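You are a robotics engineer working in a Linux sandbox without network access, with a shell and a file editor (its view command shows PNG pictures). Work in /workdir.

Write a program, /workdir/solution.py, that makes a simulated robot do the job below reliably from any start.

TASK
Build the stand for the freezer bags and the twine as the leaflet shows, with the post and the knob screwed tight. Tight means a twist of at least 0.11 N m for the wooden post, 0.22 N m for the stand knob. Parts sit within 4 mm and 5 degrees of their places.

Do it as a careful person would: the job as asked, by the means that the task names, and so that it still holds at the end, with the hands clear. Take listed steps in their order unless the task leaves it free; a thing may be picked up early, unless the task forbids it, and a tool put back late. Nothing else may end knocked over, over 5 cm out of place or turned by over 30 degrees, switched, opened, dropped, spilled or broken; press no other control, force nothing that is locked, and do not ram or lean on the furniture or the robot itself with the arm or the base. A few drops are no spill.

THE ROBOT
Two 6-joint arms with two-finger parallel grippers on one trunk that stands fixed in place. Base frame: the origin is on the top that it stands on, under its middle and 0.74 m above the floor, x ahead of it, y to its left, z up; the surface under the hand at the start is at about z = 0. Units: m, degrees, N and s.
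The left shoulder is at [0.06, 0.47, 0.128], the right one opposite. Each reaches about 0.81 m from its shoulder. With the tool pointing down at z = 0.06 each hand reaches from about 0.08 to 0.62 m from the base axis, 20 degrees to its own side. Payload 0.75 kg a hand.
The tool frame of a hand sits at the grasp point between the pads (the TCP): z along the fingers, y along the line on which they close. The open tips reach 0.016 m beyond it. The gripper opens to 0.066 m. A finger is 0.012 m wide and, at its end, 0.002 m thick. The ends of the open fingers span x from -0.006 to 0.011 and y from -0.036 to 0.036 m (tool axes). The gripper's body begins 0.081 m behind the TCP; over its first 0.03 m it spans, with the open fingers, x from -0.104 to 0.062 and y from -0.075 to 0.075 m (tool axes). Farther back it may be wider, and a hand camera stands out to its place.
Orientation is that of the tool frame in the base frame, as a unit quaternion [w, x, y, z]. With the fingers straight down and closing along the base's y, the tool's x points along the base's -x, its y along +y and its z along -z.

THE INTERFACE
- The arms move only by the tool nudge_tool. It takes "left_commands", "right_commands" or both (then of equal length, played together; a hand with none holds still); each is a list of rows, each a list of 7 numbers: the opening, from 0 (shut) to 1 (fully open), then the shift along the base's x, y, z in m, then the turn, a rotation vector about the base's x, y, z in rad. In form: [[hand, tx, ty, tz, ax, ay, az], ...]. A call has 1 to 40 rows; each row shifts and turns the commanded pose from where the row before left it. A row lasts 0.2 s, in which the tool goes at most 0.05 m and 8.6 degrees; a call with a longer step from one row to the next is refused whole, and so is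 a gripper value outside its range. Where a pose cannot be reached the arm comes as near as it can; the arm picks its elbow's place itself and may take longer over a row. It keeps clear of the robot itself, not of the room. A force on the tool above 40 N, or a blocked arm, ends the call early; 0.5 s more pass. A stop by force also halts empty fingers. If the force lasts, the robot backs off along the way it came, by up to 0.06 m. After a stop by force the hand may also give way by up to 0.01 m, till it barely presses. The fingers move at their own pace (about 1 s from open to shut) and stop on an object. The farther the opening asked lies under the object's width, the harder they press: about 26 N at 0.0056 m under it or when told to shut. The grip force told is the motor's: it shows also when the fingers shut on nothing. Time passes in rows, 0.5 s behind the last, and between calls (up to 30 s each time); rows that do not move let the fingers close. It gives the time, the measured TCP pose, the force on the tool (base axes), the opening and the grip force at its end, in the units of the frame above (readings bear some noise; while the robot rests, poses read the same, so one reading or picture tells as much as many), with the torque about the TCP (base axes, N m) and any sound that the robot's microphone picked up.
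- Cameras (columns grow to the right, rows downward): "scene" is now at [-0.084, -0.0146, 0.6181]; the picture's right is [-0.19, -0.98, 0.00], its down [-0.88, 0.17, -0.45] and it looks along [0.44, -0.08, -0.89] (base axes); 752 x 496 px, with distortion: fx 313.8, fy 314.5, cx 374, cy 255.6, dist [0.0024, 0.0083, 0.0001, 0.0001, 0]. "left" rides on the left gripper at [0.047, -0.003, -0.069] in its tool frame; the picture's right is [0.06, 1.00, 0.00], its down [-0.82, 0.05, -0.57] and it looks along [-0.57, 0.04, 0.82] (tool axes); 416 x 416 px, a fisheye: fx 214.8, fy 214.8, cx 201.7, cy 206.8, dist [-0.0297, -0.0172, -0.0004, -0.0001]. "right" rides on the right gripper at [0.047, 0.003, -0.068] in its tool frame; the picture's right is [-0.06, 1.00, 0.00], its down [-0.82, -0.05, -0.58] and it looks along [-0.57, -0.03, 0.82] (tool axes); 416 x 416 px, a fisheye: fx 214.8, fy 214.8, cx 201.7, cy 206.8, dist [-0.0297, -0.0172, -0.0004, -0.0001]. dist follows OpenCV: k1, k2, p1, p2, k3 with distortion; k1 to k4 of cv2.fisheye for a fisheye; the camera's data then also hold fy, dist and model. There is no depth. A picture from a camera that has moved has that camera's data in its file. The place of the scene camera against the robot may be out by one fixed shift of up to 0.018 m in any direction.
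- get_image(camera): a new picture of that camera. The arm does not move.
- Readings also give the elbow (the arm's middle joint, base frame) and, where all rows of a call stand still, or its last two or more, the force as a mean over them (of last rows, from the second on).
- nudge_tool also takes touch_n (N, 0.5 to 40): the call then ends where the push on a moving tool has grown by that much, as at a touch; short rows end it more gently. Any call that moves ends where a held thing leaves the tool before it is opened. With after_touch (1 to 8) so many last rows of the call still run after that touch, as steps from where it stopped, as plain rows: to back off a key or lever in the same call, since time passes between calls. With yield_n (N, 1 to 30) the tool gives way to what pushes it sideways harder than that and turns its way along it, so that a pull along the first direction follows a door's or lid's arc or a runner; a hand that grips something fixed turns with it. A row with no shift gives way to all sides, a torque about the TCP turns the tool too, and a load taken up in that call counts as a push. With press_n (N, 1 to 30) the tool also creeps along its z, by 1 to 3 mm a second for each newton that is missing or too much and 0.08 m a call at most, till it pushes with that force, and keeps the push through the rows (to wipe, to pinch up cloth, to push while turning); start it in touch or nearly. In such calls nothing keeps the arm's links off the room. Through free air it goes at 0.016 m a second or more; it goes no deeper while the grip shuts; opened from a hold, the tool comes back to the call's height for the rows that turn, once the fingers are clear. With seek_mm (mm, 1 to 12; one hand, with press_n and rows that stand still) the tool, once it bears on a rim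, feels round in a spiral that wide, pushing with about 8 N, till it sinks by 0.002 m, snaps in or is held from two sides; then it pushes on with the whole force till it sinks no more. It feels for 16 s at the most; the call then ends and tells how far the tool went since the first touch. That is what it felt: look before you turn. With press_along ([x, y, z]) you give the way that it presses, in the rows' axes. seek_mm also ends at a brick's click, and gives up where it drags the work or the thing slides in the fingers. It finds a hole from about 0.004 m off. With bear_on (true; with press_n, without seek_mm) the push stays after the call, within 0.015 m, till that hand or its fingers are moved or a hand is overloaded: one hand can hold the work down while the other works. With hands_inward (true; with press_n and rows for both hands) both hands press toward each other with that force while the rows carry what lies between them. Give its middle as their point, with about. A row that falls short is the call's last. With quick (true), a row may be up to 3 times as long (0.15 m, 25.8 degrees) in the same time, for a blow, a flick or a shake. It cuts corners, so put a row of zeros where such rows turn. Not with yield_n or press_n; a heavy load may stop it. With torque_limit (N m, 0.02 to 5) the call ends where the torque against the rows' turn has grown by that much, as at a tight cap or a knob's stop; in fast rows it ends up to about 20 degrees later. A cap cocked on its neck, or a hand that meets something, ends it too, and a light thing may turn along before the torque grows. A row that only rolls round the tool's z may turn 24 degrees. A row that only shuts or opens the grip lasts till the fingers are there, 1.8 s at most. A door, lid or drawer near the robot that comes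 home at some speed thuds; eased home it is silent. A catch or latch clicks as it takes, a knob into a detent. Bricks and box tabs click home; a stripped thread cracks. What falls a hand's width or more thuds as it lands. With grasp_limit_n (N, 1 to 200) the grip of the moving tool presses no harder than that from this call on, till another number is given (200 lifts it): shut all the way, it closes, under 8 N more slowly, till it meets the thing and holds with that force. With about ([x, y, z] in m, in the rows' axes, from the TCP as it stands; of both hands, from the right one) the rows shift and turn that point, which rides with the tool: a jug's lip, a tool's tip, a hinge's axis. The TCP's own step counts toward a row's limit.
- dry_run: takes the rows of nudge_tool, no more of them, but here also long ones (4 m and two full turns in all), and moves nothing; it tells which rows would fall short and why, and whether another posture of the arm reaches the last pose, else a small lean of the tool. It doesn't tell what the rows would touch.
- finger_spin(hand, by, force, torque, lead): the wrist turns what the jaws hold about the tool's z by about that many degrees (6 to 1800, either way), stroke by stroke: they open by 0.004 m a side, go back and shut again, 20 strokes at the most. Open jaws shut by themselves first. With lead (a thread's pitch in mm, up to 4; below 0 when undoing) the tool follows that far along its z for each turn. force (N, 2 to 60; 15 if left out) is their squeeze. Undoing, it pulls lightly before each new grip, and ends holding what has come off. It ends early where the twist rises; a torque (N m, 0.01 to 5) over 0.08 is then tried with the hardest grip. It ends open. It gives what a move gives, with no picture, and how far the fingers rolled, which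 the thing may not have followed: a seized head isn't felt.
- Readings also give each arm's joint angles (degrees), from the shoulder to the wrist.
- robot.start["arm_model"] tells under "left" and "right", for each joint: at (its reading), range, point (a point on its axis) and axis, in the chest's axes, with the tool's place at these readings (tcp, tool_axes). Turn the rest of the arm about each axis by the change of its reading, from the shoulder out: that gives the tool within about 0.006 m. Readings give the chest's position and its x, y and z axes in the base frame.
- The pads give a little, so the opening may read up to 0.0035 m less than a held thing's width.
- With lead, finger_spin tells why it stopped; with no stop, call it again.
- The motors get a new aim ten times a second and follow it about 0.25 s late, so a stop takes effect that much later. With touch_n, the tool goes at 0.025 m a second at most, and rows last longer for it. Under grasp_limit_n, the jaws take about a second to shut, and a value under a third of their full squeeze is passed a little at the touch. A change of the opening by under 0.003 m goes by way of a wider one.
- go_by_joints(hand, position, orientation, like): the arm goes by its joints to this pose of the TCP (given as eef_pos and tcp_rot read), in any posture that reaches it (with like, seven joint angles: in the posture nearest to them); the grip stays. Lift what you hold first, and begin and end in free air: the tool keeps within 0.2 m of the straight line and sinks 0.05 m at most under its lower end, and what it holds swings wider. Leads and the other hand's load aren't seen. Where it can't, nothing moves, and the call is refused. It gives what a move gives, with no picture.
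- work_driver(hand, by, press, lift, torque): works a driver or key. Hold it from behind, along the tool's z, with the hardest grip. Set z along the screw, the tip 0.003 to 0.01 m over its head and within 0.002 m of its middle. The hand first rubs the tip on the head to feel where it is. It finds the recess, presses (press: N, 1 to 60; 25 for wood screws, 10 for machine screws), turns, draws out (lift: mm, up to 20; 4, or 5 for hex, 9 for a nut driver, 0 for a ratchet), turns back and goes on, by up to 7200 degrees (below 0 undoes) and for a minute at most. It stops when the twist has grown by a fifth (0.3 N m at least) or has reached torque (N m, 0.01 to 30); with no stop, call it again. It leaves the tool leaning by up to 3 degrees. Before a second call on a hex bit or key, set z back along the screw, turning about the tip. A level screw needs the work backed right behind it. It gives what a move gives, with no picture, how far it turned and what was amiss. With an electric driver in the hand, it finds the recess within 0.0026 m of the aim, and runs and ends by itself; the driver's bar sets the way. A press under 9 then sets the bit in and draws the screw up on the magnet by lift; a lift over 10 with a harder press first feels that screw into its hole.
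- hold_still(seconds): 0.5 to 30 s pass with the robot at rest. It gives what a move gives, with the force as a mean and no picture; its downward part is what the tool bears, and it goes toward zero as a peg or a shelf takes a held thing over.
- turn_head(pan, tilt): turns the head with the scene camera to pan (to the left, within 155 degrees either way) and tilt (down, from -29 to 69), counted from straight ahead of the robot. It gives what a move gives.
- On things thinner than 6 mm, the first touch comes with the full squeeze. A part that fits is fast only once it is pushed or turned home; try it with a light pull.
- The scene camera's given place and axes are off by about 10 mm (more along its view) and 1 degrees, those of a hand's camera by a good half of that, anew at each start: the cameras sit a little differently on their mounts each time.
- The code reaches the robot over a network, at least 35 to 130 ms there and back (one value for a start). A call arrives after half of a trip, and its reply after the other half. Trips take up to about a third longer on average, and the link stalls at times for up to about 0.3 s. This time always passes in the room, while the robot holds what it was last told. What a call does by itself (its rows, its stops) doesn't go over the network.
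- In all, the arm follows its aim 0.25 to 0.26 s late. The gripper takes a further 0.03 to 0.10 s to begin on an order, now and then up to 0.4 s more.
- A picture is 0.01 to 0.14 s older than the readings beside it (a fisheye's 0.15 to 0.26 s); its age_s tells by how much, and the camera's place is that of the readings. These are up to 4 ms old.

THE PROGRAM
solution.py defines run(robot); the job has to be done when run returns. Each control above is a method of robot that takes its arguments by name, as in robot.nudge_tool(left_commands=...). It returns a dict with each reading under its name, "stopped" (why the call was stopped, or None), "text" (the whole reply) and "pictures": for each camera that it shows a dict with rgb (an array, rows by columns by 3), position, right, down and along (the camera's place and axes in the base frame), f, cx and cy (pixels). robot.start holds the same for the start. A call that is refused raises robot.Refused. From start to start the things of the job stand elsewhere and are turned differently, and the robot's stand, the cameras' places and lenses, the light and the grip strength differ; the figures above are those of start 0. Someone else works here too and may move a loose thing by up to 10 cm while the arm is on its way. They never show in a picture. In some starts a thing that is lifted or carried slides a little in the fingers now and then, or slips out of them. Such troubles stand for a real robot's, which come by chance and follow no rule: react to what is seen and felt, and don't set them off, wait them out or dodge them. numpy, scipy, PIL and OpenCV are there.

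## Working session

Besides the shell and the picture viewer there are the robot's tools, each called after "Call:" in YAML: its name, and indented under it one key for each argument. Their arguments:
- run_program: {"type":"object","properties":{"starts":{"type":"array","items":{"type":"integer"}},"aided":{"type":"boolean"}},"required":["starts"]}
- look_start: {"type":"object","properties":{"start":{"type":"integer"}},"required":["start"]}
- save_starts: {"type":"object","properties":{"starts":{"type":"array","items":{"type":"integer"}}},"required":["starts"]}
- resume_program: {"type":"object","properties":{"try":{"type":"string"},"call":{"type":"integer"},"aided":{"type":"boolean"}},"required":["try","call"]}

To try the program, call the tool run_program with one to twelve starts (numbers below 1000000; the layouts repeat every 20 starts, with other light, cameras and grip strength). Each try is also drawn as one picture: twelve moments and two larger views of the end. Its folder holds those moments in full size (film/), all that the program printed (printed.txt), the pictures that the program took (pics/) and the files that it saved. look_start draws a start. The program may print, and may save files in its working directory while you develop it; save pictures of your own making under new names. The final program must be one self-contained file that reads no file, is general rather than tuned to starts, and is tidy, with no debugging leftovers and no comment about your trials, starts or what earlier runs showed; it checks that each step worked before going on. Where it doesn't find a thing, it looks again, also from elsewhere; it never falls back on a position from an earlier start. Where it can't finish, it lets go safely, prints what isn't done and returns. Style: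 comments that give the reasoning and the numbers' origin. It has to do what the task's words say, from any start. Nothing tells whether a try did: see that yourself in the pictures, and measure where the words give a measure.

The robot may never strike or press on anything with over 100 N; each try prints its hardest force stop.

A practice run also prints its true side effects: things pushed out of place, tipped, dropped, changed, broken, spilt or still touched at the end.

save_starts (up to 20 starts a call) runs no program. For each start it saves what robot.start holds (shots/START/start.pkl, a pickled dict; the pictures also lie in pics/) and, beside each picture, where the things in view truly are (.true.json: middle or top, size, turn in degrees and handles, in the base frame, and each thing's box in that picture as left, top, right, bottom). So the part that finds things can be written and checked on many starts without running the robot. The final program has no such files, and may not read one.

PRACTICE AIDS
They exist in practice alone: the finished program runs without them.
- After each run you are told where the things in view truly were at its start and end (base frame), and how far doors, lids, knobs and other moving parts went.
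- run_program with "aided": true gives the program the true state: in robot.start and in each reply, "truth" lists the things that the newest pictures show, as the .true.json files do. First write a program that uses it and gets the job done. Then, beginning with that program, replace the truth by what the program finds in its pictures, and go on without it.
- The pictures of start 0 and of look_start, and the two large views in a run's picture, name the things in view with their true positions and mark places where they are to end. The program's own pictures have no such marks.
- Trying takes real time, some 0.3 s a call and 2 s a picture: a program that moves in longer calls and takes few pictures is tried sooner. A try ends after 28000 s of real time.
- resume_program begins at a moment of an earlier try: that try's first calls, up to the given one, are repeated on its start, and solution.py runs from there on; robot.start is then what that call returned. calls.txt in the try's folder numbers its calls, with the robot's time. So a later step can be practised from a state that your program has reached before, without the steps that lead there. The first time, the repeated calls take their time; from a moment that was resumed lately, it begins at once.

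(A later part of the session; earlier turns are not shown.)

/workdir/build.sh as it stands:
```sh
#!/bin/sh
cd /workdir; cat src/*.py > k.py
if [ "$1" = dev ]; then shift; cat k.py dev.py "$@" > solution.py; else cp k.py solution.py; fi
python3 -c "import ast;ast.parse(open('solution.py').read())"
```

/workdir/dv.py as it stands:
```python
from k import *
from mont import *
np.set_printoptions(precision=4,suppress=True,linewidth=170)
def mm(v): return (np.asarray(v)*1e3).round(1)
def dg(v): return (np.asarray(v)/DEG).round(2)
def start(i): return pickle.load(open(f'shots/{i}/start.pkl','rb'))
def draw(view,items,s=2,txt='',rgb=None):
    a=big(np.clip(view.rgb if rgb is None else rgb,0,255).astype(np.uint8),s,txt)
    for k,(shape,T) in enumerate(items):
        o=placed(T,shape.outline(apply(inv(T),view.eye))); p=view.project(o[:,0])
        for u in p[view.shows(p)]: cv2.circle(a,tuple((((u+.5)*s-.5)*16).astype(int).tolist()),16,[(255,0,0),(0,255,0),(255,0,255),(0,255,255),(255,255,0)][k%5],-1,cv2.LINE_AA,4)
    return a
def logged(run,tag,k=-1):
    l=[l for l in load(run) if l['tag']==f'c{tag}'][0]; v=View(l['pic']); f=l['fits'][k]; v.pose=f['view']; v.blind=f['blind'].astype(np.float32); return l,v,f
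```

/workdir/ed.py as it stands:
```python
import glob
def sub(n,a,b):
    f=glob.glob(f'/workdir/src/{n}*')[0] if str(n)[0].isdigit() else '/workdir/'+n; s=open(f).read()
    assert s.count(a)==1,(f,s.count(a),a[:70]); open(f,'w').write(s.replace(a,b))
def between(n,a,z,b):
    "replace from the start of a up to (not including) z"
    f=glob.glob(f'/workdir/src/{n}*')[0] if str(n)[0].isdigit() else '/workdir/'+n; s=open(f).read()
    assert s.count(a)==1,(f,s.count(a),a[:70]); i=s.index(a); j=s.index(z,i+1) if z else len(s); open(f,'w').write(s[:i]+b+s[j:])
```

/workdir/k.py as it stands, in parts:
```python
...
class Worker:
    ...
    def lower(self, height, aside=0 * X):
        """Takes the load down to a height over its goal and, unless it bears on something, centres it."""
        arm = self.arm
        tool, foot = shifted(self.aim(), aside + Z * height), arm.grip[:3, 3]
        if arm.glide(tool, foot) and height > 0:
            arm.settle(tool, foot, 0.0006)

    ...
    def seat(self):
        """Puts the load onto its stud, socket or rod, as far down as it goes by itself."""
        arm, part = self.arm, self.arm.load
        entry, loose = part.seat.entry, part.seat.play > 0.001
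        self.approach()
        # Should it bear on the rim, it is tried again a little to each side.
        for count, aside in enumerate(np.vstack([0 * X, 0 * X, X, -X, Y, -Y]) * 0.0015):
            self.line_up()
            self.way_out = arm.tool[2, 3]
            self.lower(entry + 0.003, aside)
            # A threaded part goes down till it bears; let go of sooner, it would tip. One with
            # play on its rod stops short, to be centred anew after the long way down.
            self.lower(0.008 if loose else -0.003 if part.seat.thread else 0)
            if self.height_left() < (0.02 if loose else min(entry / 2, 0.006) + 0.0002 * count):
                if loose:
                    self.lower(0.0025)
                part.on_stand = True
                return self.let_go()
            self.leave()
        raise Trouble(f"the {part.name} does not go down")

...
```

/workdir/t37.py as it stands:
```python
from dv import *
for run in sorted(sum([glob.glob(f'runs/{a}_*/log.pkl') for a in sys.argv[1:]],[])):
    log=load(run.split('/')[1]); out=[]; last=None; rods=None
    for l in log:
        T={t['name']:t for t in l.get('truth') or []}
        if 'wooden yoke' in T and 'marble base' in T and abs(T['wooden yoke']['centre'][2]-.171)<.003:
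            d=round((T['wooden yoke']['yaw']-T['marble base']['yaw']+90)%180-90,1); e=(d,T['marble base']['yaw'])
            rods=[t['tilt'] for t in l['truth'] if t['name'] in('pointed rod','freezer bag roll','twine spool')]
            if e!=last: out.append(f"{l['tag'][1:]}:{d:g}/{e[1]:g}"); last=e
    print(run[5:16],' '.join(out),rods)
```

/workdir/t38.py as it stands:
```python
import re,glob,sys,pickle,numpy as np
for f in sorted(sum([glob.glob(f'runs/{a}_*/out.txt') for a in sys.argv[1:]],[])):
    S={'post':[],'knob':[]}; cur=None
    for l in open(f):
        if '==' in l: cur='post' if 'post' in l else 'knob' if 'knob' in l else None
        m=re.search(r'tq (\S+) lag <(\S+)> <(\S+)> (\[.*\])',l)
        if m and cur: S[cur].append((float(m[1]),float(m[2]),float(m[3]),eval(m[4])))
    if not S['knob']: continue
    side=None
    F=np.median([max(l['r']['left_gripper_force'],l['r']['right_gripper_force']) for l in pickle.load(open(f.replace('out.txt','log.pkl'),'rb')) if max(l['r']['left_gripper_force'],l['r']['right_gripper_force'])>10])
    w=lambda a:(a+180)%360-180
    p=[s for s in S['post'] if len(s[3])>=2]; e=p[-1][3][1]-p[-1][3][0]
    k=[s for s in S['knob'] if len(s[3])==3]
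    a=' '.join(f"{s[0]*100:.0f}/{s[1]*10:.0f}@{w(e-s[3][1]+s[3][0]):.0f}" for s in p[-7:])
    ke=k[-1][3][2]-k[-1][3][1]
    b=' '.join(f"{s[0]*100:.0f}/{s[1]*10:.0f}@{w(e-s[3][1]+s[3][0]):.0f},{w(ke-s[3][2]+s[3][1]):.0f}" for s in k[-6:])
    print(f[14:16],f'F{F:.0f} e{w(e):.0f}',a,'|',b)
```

```bash
cd /workdir; grep -h -E "REL|inspect (bag|tw)|Error|line " runs/042_*/out.txt | sed -e 's/inspect bag roll//; s/inspect twine spool//' | awk '/REL/{printf "%s",$0; next} {$1=""; print "   ",$0}' | cut -c1-170
```

```text
     (1.3 -0.7 0.4) true(0.3 -0.4)
[328] REL bag 0 -0.5,0.4,z3,t1 | open 0.9,0.4,z0,t0 | up 0.9,0.4,z0,t0     (1.4 -1.1 -0.5) true(0.5 -1.3)
[361] REL bag 1 -2.6,1.2,z0,t0 | -2.6,1.2,z0,t0 | open -2.6,1.2,z0,t0 | up -2.6,1.2,z0,t0     (-1.8 0.0 -0.7) true(-2.9 -0.2)
[399] REL bag 0 0.2,-0.3,z1,t1 | open 1.6,-0.3,z0,t0 | up 1.6,-0.3,z0,t0     (1.5 0.1 -1.4) true(1.5 -1.1)
[435] REL bag 1 0.2,-0.3,z3,t1 | 0.2,1.2,z1,t1 | open 1.6,1.1,z0,t0 | up 1.6,1.1,z0,t0     (0.3 -1.2 -1.6) true(0.8 -2.3)
[468] REL bag 0 -0.5,-1.0,z3,t2 | open 0.9,-1.0,z0,t0 | up 0.9,-1.0,z0,t0     (2.3 -0.4 -0.3) true(1.3 -0.1)
[509] REL bag 1 -0.6,0.4,z2,t2 | -1.3,-0.3,z0,t1 | open 0.8,-1.0,z0,t0 | up 0.8,-1.1,z0,t0     (0.2 0.7 -1.5) true(1.3 -0.1)
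[549] REL bag 0 0.9,0.4,z1,t1 | open 1.6,1.1,z0,t0 | up 1.6,1.1,z0,t0     (1.8 -2.4 -0.9) true(0.8 -2.3)
[584] REL bag 1 -3.4,1.8,z0,t0 | -3.4,1.8,z0,t0 | open -3.4,1.8,z0,t0 | up -3.4,1.8,z0,t0     (-3.5 -0.4 -1.0) true(-3.8 -0.4)
[623] REL bag 0 1.6,1.0,z2,t1 | open 2.3,0.3,z0,t0 | up 2.3,0.3,z0,t0     (0.9 -1.4 -1.4) true(1.8 -2.0)
[662] REL bag 1 0.1,-0.3,z3,t1 | -1.2,1.1,z1,t0 | open -1.2,1.1,z0,t0 | up -1.2,1.1,z0,t0     (1.0 -0.0 0.7) true(-1.9 -0.1)
[798] REL twi 0 -1.6,0.3,z1,t1 | open -0.7,0.0,z0,t0 | up -0.7,0.0,z0,t0     (-1.5 0.5 1.5) true(-0.7 0.6)
[835] REL twi 1 -0.7,0.1,z0,t1 | -2.9,-0.4,z0,t0 | open -2.9,-0.4,z0,t0 | up -2.9,-0.4,z0,t0     (1.1 -0.0 1.4) true(-2.9 0.2)
[867] REL twi 0 -0.7,0.0,z0,t0 | open -0.7,0.0,z0,t0 | up -0.7,0.0,z0,t0     (-0.6 0.3 1.4) true(-0.7 0.6)
[908] REL twi 1 -2.2,-1.7,z0,t0 | -3.1,-1.4,z0,t0 | open -3.1,-1.4,z0,t0 | up -3.1,-1.4,z0,t0     (1.7 -0.9 1.2) true(-3.1 -0.8)
[939] REL twi 0 -0.7,-0.0,z0,t1 | open -0.7,-0.0,z0,t0 | up -0.7,-0.0,z0,t0     (-1.2 0.1 1.3) true(-0.7 0.6)
[980] REL twi 1 -0.9,-0.9,z0,t0 | -3.1,-1.4,z0,t0 | open -3.1,-1.4,z0,t0 | up -3.1,-1.4,z0,t0     (1.7 -0.7 1.4) true(-3.1 -0.8)
[1023] REL twi 0 -1.9,-0.7,z0,t1 | open -0.9,-0.9,z0,t0 | up -0.9,-0.9,z0,t0     (-0.4 -0.0 1.2) true(-0.9 -0.3)
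[1065] REL twi 1 -0.9,-0.9,z0,t1 | -2.4,-2.6,z0,t0 | open -2.4,-2.6,z0,t0 | up -2.4,-2.6,z0,t0     (0.9 -1.8 1.6) true(-2.4 -2.0)
[1101] REL twi 0 -1.9,-0.7,z0,t1 | open -0.9,-0.9,z0,t0 | up -0.9,-0.9,z0,t0     (-0.3 0.1 1.2) true(-0.9 -0.3)
[1143] REL twi 1 -0.7,-0.0,z1,t0 | -2.9,-0.5,z0,t0 | open -2.9,-0.5,z0,t0 | up -2.9,-0.5,z0,t0     (3.4 0.2 0.1) true(3.3 1.0)
[325] REL bag 0 0.2,-0.8,z5,t1 | open 1.1,-1.2,z0,t0 | up 1.1,-1.2,z0,t0     (0.6 1.9 -0.7) true(-0.5 -1.4)
[360] REL bag 1 -0.4,0.5,z0,t1 | -0.4,0.5,z0,t1 | open 1.5,-0.3,z0,t0 | up 1.5,-0.3,z0,t0     (0.8 1.5 -0.9) true(0.5 -1.3)
[399] REL bag 0 0.2,-0.8,z1,t1 | open 1.5,-0.3,z0,t0 | up 1.5,-0.3,z0,t0     (1.0 2.0 -0.7) true(0.5 -1.3)
[438] REL bag 1 -0.8,-0.4,z0,t1 | -1.3,0.9,z0,t0 | open -1.3,0.9,z0,t0 | up -1.3,0.9,z0,t0     (1.2 -0.6 -0.7) true(0.2 1.7)
[472] REL bag 0 0.2,-0.8,z2,t1 | open 1.5,-0.3,z0,t0 | up 1.5,-0.3,z0,t0     (0.7 1.8 -0.7) true(0.5 -1.3)
[514] REL bag 1 0.5,0.2,z1,t1 | -0.4,0.5,z0,t1 | open 0.9,1.1,z0,t0 | up 0.9,1.1,z0,t0     (1.6 0.8 -0.6) true(1.4 -0.2)
[554] REL bag 0 0.6,0.1,z3,t2 | open 2.4,-0.7,z0,t0 | up 2.4,-0.7,z0,t0     (0.7 1.4 -1.4) true(0.6 -2.3)
[599] REL bag 1 0.5,0.1,z3,t1 | 1.5,-0.3,z0,t1 | open 2.8,0.3,z0,t0 | up 2.8,0.2,z0,t0     (1.1 1.6 -1.2) true(1.6 -2.2)
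[640] REL bag 0 0.6,0.1,z2,t1 | open 1.5,-0.3,z0,t0 | up 1.5,-0.3,z0,t0     (0.4 0.1 -1.7) true(0.5 -1.3)
[680] REL bag 1 0.5,0.1,z2,t1 | 0.0,1.5,z0,t1 | open 0.9,1.1,z0,t0 | up 0.9,1.1,z0,t0
```

```bash
cd /workdir; python3 - <<'E'
from ed import *
sub(70,'''            # play on its rod stops short, to be centred anew after the long way down.
            self.lower(0.008 if loose''','''            # play on its rod stops short, to be centred anew after the long way down, and is let
            # go of just over the base: bearing on that, the soft arm would push it aside.
            self.lower(0.01 if loose''')
sub(70,'self.lower(0.0025)','self.lower(0.005)')
E
./build.sh dev
```

```text
(no output)
```

Call:
run_program:
  starts: [2,42,91,92,93,94,96,98]
  aided: true

```text
start 2: the program ran to its end; ended at 1107 s after 945 calls; force stops 0; side effects: none; picture: runs/043_start2/film.png
truly, at the start (base frame, m): marble base middle [0.189, -0.057, 0.02], turned 39.0 degrees; pointed rod middle [0.461, 0.344, 0.093], turned -99.0 degrees; pointed rod middle [0.453, 0.29, 0.093], turned -99.0 degrees; freezer bag roll middle [0.509, -0.337, 0.065], turned -100.0 degrees; twine spool middle [0.457, -0.165, 0.05], turned -24.0 degrees; wooden yoke middle [0.305, -0.295, 0.021], turned -90.0 degrees; wooden post middle [0.443, 0.231, 0.085], turned 81.0 degrees; stand knob middle [0.477, 0.087, 0.012], turned -170.0 degrees; refill tray middle [0.355, -0.295, 0.01], turned -90.0 degrees; post tray middle [0.413, 0.293, 0.017], turned -99.0 degrees; bag stand leaflet middle [0.644, 0.006, 0.133], turned -88.0 degrees
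truly, at the end (base frame, m): marble base middle [0.188, -0.056, 0.02], turned 36.0 degrees; pointed rod middle [0.24, -0.019, 0.095], turned -151.0 degrees; pointed rod middle [0.136, -0.093, 0.095], turned -154.0 degrees; freezer bag roll middle [0.24, -0.019, 0.091], turned -65.0 degrees; twine spool middle [0.136, -0.093, 0.076], turned 13.0 degrees; wooden yoke middle [0.188, -0.057, 0.171], turned -145.0 degrees; wooden post middle [0.188, -0.056, 0.107], turned -19.0 degrees; stand knob middle [0.188, -0.056, 0.188], turned 136.0 degrees; refill tray middle [0.355, -0.295, 0.01], turned -90.0 degrees; post tray middle [0.413, 0.293, 0.017], turned -99.0 degrees; blue dish cloth middle [0.29, -0.748, 0.019], its own corners [[0.385, -0.808, 0.004], [0.338, -0.716, 0.002], [0.253, -0.657, 0.001], [0.249, -0.858, 0.002]], 26% lying open
[945] The stand is built.

start 42: the program ran to its end; ended at 1076 s after 922 calls; force stops 0; side effects: none; picture: runs/043_start42/film.png
truly, at the start (base frame, m): marble base middle [0.189, -0.057, 0.02], turned 39.0 degrees; pointed rod middle [0.461, 0.344, 0.093], turned -99.0 degrees; pointed rod middle [0.453, 0.29, 0.093], turned -99.0 degrees; freezer bag roll middle [0.509, -0.337, 0.065], turned -100.0 degrees; twine spool middle [0.457, -0.165, 0.05], turned -24.0 degrees; wooden yoke middle [0.305, -0.295, 0.021], turned -90.0 degrees; wooden post middle [0.443, 0.231, 0.085], turned 81.0 degrees; stand knob middle [0.477, 0.087, 0.012], turned -170.0 degrees; post tray middle [0.413, 0.293, 0.017], turned -99.0 degrees; refill tray middle [0.355, -0.295, 0.01], turned -90.0 degrees; bag stand leaflet middle [0.644, 0.006, 0.133], turned -88.0 degrees
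truly, at the end (base frame, m): marble base middle [0.186, -0.056, 0.02], turned 36.0 degrees; pointed rod middle [0.238, -0.019, 0.095], turned -152.0 degrees; pointed rod middle [0.135, -0.094, 0.095], turned -153.0 degrees; freezer bag roll middle [0.239, -0.018, 0.091], turned -51.0 degrees; twine spool middle [0.135, -0.094, 0.076], turned 12.0 degrees; wooden yoke middle [0.187, -0.057, 0.171], turned -145.0 degrees; wooden post middle [0.186, -0.056, 0.107], turned -34.0 degrees; stand knob middle [0.186, -0.056, 0.188], turned 79.0 degrees; refill tray middle [0.354, -0.296, 0.01], turned -90.0 degrees; post tray middle [0.413, 0.293, 0.017], turned -99.0 degrees; blue dish cloth middle [0.29, -0.748, 0.019], its own corners [[0.385, -0.808, 0.004], [0.338, -0.716, 0.002], [0.253, -0.657, 0.001], [0.249, -0.858, 0.002]], 26% lying open
[922] The stand is built.

start 91: the program ran to its end; ended at 1026 s after 882 calls; force stops 0; side effects: none; picture: runs/043_start91/film.png
truly, at the start (base frame, m): marble base middle [0.206, 0.061, 0.02], turned 133.0 degrees; pointed rod middle [0.377, 0.385, 0.093], turned -104.0 degrees; pointed rod middle [0.364, 0.332, 0.093], turned -104.0 degrees; freezer bag roll middle [0.445, -0.244, 0.065], turned -134.0 degrees; twine spool middle [0.156, -0.176, 0.05], turned 127.0 degrees; wooden yoke middle [0.255, -0.245, 0.021], turned -90.0 degrees; wooden post middle [0.349, 0.274, 0.085], turned 76.0 degrees; stand knob middle [0.427, 0.038, 0.012], turned 53.0 degrees; refill tray middle [0.305, -0.245, 0.01], turned -90.0 degrees; post tray middle [0.324, 0.338, 0.017], turned -104.0 degrees; bag stand leaflet middle [0.594, -0.043, 0.133], turned -90.0 degrees
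truly, at the end (base frame, m): marble base middle [0.205, 0.061, 0.02], turned 133.0 degrees; pointed rod middle [0.162, 0.108, 0.095], turned -167.0 degrees; pointed rod middle [0.248, 0.014, 0.095], turned -107.0 degrees; freezer bag roll middle [0.248, 0.013, 0.091], turned -92.0 degrees; twine spool middle [0.162, 0.106, 0.076], turned 125.0 degrees; wooden yoke middle [0.205, 0.06, 0.171], turned 132.0 degrees; wooden post middle [0.205, 0.061, 0.107], turned 72.0 degrees; stand knob middle [0.205, 0.061, 0.188], turned 19.0 degrees; post tray middle [0.324, 0.338, 0.017], turned -104.0 degrees; refill tray middle [0.305, -0.245, 0.01], turned -90.0 degrees; blue dish cloth middle [0.24, -0.698, 0.019], its own corners [[0.335, -0.759, 0.004], [0.288, -0.666, 0.002], [0.203, -0.607, 0.001], [0.199, -0.808, 0.002]], 26% lying open
[882] The stand is built.

start 92: the program ran to its end; ended at 1009 s after 862 calls; force stops 0; side effects: none; picture: runs/043_start92/film.png
truly, at the start (base frame, m): marble base middle [0.221, 0.044, 0.02], turned 15.0 degrees; pointed rod middle [0.396, 0.3, 0.093], turned -126.0 degrees; pointed rod middle [0.363, 0.257, 0.093], turned -126.0 degrees; freezer bag roll middle [0.392, 0.072, 0.065], turned 23.0 degrees; twine spool middle [0.381, -0.158, 0.05], turned -38.0 degrees; wooden yoke middle [0.273, -0.338, 0.021], turned -72.0 degrees; wooden post middle [0.328, 0.208, 0.085], turned 54.0 degrees; stand knob middle [0.253, 0.259, 0.016], turned 157.0 degrees; bag stand leaflet middle [0.594, 0.059, 0.133], turned -89.0 degrees; post tray middle [0.329, 0.277, 0.017], turned -126.0 degrees; refill tray middle [0.32, -0.323, 0.01], turned -72.0 degrees
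truly, at the end (base frame, m): marble base middle [0.22, 0.045, 0.02], turned 14.0 degrees; pointed rod middle [0.282, 0.06, 0.095], turned -128.0 degrees; pointed rod middle [0.158, 0.029, 0.095], turned 128.0 degrees; freezer bag roll middle [0.282, 0.06, 0.091], turned -54.0 degrees; twine spool middle [0.157, 0.029, 0.076], turned -24.0 degrees; wooden yoke middle [0.219, 0.044, 0.171], turned 14.0 degrees; wooden post middle [0.22, 0.045, 0.107], turned 68.0 degrees; stand knob middle [0.22, 0.045, 0.188], turned 110.0 degrees; refill tray middle [0.32, -0.323, 0.01], turned -72.0 degrees; post tray middle [0.329, 0.277, 0.017], turned -126.0 degrees; blue dish cloth middle [0.24, -0.748, 0.019], its own corners [[0.335, -0.809, 0.004], [0.288, -0.717, 0.002], [0.203, -0.657, 0.001], [0.198, -0.858, 0.002]], 26% lying open
[862] The stand is built.

start 93: the program ran to its end; ended at 1077 s after 904 calls; force stops 0; side effects: none; picture: runs/043_start93/film.png
truly, at the start (base frame, m): marble base middle [0.261, 0.011, 0.02], turned 53.0 degrees; pointed rod middle [0.297, 0.312, 0.093], turned -92.0 degrees; pointed rod middle [0.295, 0.258, 0.093], turned -92.0 degrees; freezer bag roll middle [0.366, -0.157, 0.065], turned -16.0 degrees; twine spool middle [0.377, -0.271, 0.05], turned 98.0 degrees; wooden yoke middle [0.205, -0.295, 0.021], turned -90.0 degrees; wooden post middle [0.292, 0.198, 0.085], turned 88.0 degrees; stand knob middle [0.391, 0.274, 0.012], turned 101.0 degrees; post tray middle [0.254, 0.256, 0.017], turned -92.0 degrees; bag stand leaflet middle [0.519, 0.009, 0.133], turned -93.0 degrees; refill tray middle [0.255, -0.295, 0.01], turned -90.0 degrees
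truly, at the end (base frame, m): marble base middle [0.261, 0.011, 0.02], turned 53.0 degrees; pointed rod middle [0.3, 0.062, 0.095], turned -128.0 degrees; pointed rod middle [0.223, -0.041, 0.095], turned -160.0 degrees; freezer bag roll middle [0.3, 0.061, 0.091], turned -71.0 degrees; twine spool middle [0.223, -0.04, 0.076], turned 135.0 degrees; wooden yoke middle [0.261, 0.01, 0.171], turned 52.0 degrees; wooden post middle [0.261, 0.011, 0.107], turned -10.0 degrees; stand knob middle [0.261, 0.011, 0.188], turned 135.0 degrees; refill tray middle [0.255, -0.295, 0.01], turned -90.0 degrees; post tray middle [0.254, 0.256, 0.017], turned -92.0 degrees; blue dish cloth middle [0.19, -0.748, 0.019], its own corners [[0.285, -0.809, 0.004], [0.238, -0.717, 0.002], [0.153, -0.657, 0.001], [0.148, -0.858, 0.002]], 26% lying open
[904] The stand is built.

start 94: the program ran to its end; ended at 1255 s after 1052 calls; force stops 0; side effects: none; picture: runs/043_start94/film.png
truly, at the start (base frame, m): marble base middle [0.199, 0.061, 0.02], turned -29.0 degrees; pointed rod middle [0.337, 0.421, 0.093], turned -68.0 degrees; pointed rod middle [0.357, 0.372, 0.093], turned -68.0 degrees; freezer bag roll middle [0.167, -0.324, 0.065], turned -155.0 degrees; twine spool middle [0.377, -0.017, 0.05], turned 12.0 degrees; wooden yoke middle [0.295, -0.192, 0.021], turned -94.0 degrees; wooden post middle [0.38, 0.316, 0.085], turned 112.0 degrees; stand knob middle [0.401, 0.07, 0.012], turned -69.0 degrees; post tray middle [0.322, 0.353, 0.017], turned -68.0 degrees; blue dish cloth middle [0.24, -0.698, 0.019], its own corners [[0.335, -0.759, 0.004], [0.288, -0.667, 0.002], [0.203, -0.607, 0.001], [0.198, -0.808, 0.002]], 26% lying open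; refill tray middle [0.344, -0.195, 0.01], turned -94.0 degrees
truly, at the end (base frame, m): marble base middle [0.2, 0.061, 0.02], turned -29.0 degrees; pointed rod middle [0.144, 0.092, 0.095], turned -129.0 degrees; pointed rod middle [0.256, 0.029, 0.095], turned -88.0 degrees; freezer bag roll middle [0.255, 0.029, 0.091], turned -4.0 degrees; twine spool middle [0.144, 0.093, 0.076], turned -33.0 degrees; wooden yoke middle [0.199, 0.06, 0.171], turned -30.0 degrees; wooden post middle [0.2, 0.061, 0.107], turned 67.0 degrees; stand knob middle [0.2, 0.061, 0.188], turned -120.0 degrees; post tray middle [0.322, 0.353, 0.017], turned -68.0 degrees; refill tray middle [0.344, -0.195, 0.01], turned -94.0 degrees; blue dish cloth middle [0.24, -0.698, 0.019], its own corners [[0.335, -0.759, 0.004], [0.288, -0.667, 0.002], [0.203, -0.607, 0.001], [0.198, -0.808, 0.002]], 26% lying open
[539] Trying again, since the left arm stopped: stopped in row 8 (left hand): the held thing left the tool; the commanded pose is now the measured one
[584] Trying again, since the left arm stopped: stopped in row 8 (left hand): the held thing left the tool; the commanded pose is now the measured one
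[604] Trying again, since the twine spool is not where it was
[624] Trying again, since the twine spool is not where it was
[643] Trying again, since the twine spool is not where it was
[1052] The stand is built.

start 96: the program ran to its end; ended at 1191 s after 987 calls; force stops 0; side effects: none; picture: runs/043_start96/film.png
truly, at the start (base frame, m): marble base middle [0.231, -0.021, 0.02], turned -144.0 degrees; pointed rod middle [0.323, 0.29, 0.093], turned -86.0 degrees; pointed rod middle [0.327, 0.236, 0.093], turned -86.0 degrees; freezer bag roll middle [0.282, -0.203, 0.07], turned -103.0 degrees; twine spool middle [0.373, -0.226, 0.05], turned -39.0 degrees; wooden yoke middle [0.205, -0.289, 0.021], turned -84.0 degrees; wooden post middle [0.332, 0.177, 0.085], turned 94.0 degrees; stand knob middle [0.327, 0.398, 0.012], turned -45.0 degrees; post tray middle [0.288, 0.229, 0.017], turned -86.0 degrees; bag stand leaflet middle [0.532, -0.108, 0.133], turned -92.0 degrees; refill tray middle [0.255, -0.284, 0.01], turned -84.0 degrees
truly, at the end (base frame, m): marble base middle [0.234, -0.025, 0.02], turned -147.0 degrees; pointed rod middle [0.288, 0.01, 0.095], turned -128.0 degrees; pointed rod middle [0.181, -0.06, 0.095], turned -157.0 degrees; freezer bag roll middle [0.182, -0.061, 0.091], turned -72.0 degrees; twine spool middle [0.288, 0.01, 0.076], turned -7.0 degrees; wooden yoke middle [0.235, -0.026, 0.171], turned -147.0 degrees; wooden post middle [0.234, -0.025, 0.107], turned -19.0 degrees; stand knob middle [0.234, -0.025, 0.188], turned 90.0 degrees; refill tray middle [0.242, -0.289, 0.01], turned -88.0 degrees; post tray middle [0.288, 0.229, 0.017], turned -86.0 degrees; blue dish cloth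 middle [0.19, -0.748, 0.019], its own corners [[0.285, -0.809, 0.004], [0.238, -0.717, 0.002], [0.153, -0.657, 0.001], [0.148, -0.858, 0.002]], 26% lying open; bag stand leaflet middle [0.532, -0.108, 0.133], turned -92.0 degrees
[560] Trying again, since the twine spool is not where it was
[987] The stand is built.

start 98: the program ran to its end; ended at 1159 s after 936 calls; force stops 0; side effects: none; picture: runs/043_start98/film.png
truly, at the start (base frame, m): marble base middle [0.322, -0.071, 0.02], turned -80.0 degrees; pointed rod middle [0.377, 0.264, 0.093], turned -80.0 degrees; pointed rod middle [0.386, 0.21, 0.093], turned -80.0 degrees; freezer bag roll middle [0.433, -0.408, 0.065], turned 82.0 degrees; twine spool middle [0.152, -0.13, 0.05], turned 137.0 degrees; wooden yoke middle [0.267, -0.361, 0.021], turned -96.0 degrees; wooden post middle [0.396, 0.151, 0.085], turned 100.0 degrees; stand knob middle [0.153, -0.018, 0.012], turned -176.0 degrees; bag stand leaflet middle [0.584, -0.164, 0.133], turned -86.0 degrees; refill tray middle [0.316, -0.366, 0.01], turned -96.0 degrees; post tray middle [0.347, 0.2, 0.017], turned -80.0 degrees; door lever middle [0.722, 0.712, 0.281], turned to -0.0 degrees (shut 0.0, open 40.0)
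truly, at the end (base frame, m): marble base middle [0.25, -0.038, 0.02], turned -73.0 degrees; pointed rod middle [0.232, 0.024, 0.095], turned -125.0 degrees; pointed rod middle [0.268, -0.099, 0.095], turned -155.0 degrees; freezer bag roll middle [0.268, -0.1, 0.091], turned 144.0 degrees; twine spool middle [0.23, 0.026, 0.076], turned 138.0 degrees; wooden yoke middle [0.25, -0.038, 0.171], turned -74.0 degrees; wooden post middle [0.25, -0.038, 0.107], turned -19.0 degrees; stand knob middle [0.25, -0.038, 0.188], turned 50.0 degrees; refill tray middle [0.316, -0.366, 0.01], turned -96.0 degrees; post tray middle [0.347, 0.2, 0.017], turned -80.0 degrees; bag stand leaflet middle [0.584, -0.164, 0.133], turned -86.0 degrees
truly, parts that move: door lever turns from 0 (shut) to 40 (open) degrees: -0 at the start, -0 to -0 on the way, -0 at the end
[936] The stand is built.
```

```bash
cd /workdir; sed -i 's/p\[-7:\]/p[-13:]/; s/k\[-6:\]/k[-9:]/' t38.py; python3 t38.py 043; python3 t37.py 043; grep -h KEY runs/043_*/out.txt | head
```

```text
2/ F20 e-55 11/9@-16 19/15@-13 16/14@-9 21/15@-7 16/11@-7 12/12@-7 10/10@-7 20/13@-7 23/19@-6 21/15@-2 23/19@0 20/15@0 13/13@0 | 39/18@0,-6 46/25@0,-4 45/23@0,-2 44/25@0,-2 37/23@0,-2 22/12@0,-2 27/16@0,-2 45/28@0,-1 26/13@0,0
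42 F33 e-70 0/6@-29 11/10@-18 10/14@-15 18/15@-12 21/16@-8 18/17@-4 28/21@0 34/24@0 26/22@0 19/20@0 18/19@0 29/25@0 38/31@0 | 6/5@0,-34 11/7@0,-22 13/5@0,-18 17/8@0,-14 20/14@0,-11 31/19@0,-8 32/24@0,-5 39/26@0,-2 53/30@0,0
91 F25 e-60 2/3@-29 12/8@-18 12/12@-14 16/12@-11 20/14@-8 20/16@-6 23/15@-2 25/19@0 29/19@0 21/15@0 19/13@0 16/10@0 22/17@0 | 5/5@1,-33 14/9@1,-21 17/11@1,-17 29/13@1,-13 32/18@1,-10 34/24@1,-7 46/31@1,-3 47/33@1,-1 56/41@1,0
92 F33 e53 2/1@-27 17/10@-16 14/10@-12 18/9@-8 23/15@-5 26/16@-1 20/12@0 21/14@0 29/15@0 39/27@0 33/19@0 23/14@0 21/14@0 | 5/2@0,-45 4/2@0,-33 14/8@0,-21 21/10@0,-18 27/15@0,-14 31/17@0,-10 39/25@0,-7 48/30@0,-4 57/34@-1,0
93 F33 e-63 3/5@-27 14/14@-16 17/15@-12 19/15@-8 20/19@-4 19/18@-4 24/18@-1 31/25@0 40/29@0 34/25@0 31/23@0 24/21@0 32/21@0 | 2/6@0,-44 6/7@0,-32 11/14@0,-21 18/16@0,-17 26/21@0,-14 29/20@0,-10 38/31@0,-7 49/34@0,-3 57/41@0,0
94 F33 e96 8/8@-19 20/14@-8 21/15@-4 21/12@0 37/21@0 35/26@0 28/21@0 21/15@0 18/12@0 28/19@0 39/23@0 35/24@0 23/21@0 | 4/5@0,-44 -1/8@0,-33 13/11@0,-21 16/12@0,-17 21/17@0,-14 28/22@0,-10 38/27@0,-7 42/34@0,-4 55/38@0,0
96 F23 e128 10/6@-18 18/12@-10 19/14@-7 21/15@-4 22/15@0 25/19@0 30/19@0 23/17@0 15/14@0 16/13@0 26/18@0 31/23@0 26/17@0 | 23/13@0,-13 32/17@0,-10 34/22@0,-7 31/16@0,-7 19/13@0,-7 39/23@0,-6 49/29@0,-3 50/34@0,-2 55/37@0,0
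98 F30 e54 1/6@-32 12/8@-21 10/13@-17 17/14@-13 18/14@-9 19/19@-7 21/16@-3 26/20@0 30/26@0 28/22@0 24/17@0 20/14@0 23/16@0 | 18/11@0,-17 23/12@0,-13 24/19@0,-10 34/21@0,-7 37/27@0,-4 41/29@0,-3 39/30@0,-2 46/30@0,-2 50/31@0,0
043_start2/ 682:0/39 776:0/38 943:-1/36 [0, 0, 0, 0]
043_start42 653:0/38 837:0/36 920:-1/36 [0, 0, 0, 0]
043_start91 639:0/133 880:-1/133 [0, 0, 0, 0]
043_start92 621:-1/15 860:0/14 [0, 0, 0, 0]
043_start93 652:-1/53 [0, 0, 0, 0]
043_start94 804:-1/-29 985:0/-29 1050:-1/-29 [0, 0, 0, 0]
043_start96 704:0/-146 900:0/-147 [0, 0, 0, 0]
043_start98 687:0/-73 934:-1/-73 [0, 0, 0, 0]
```

```bash
cd /workdir && wc -l src/* && cat build.sh
```

```text
   133 src/10_geometry.py
   264 src/20_camera.py
   206 src/30_shapes.py
    66 src/35_hand.py
   284 src/40_find.py
   272 src/50_robot.py
   158 src/60_plan.py
   482 src/70_skills.py
   199 src/80_job.py
  2064 total
#!/bin/sh
cd /workdir; cat src/*.py > k.py
if [ "$1" = dev ]; then shift; cat k.py dev.py "$@" > solution.py; else cp k.py solution.py; fi
python3 -c "import ast;ast.parse(open('solution.py').read())"
```

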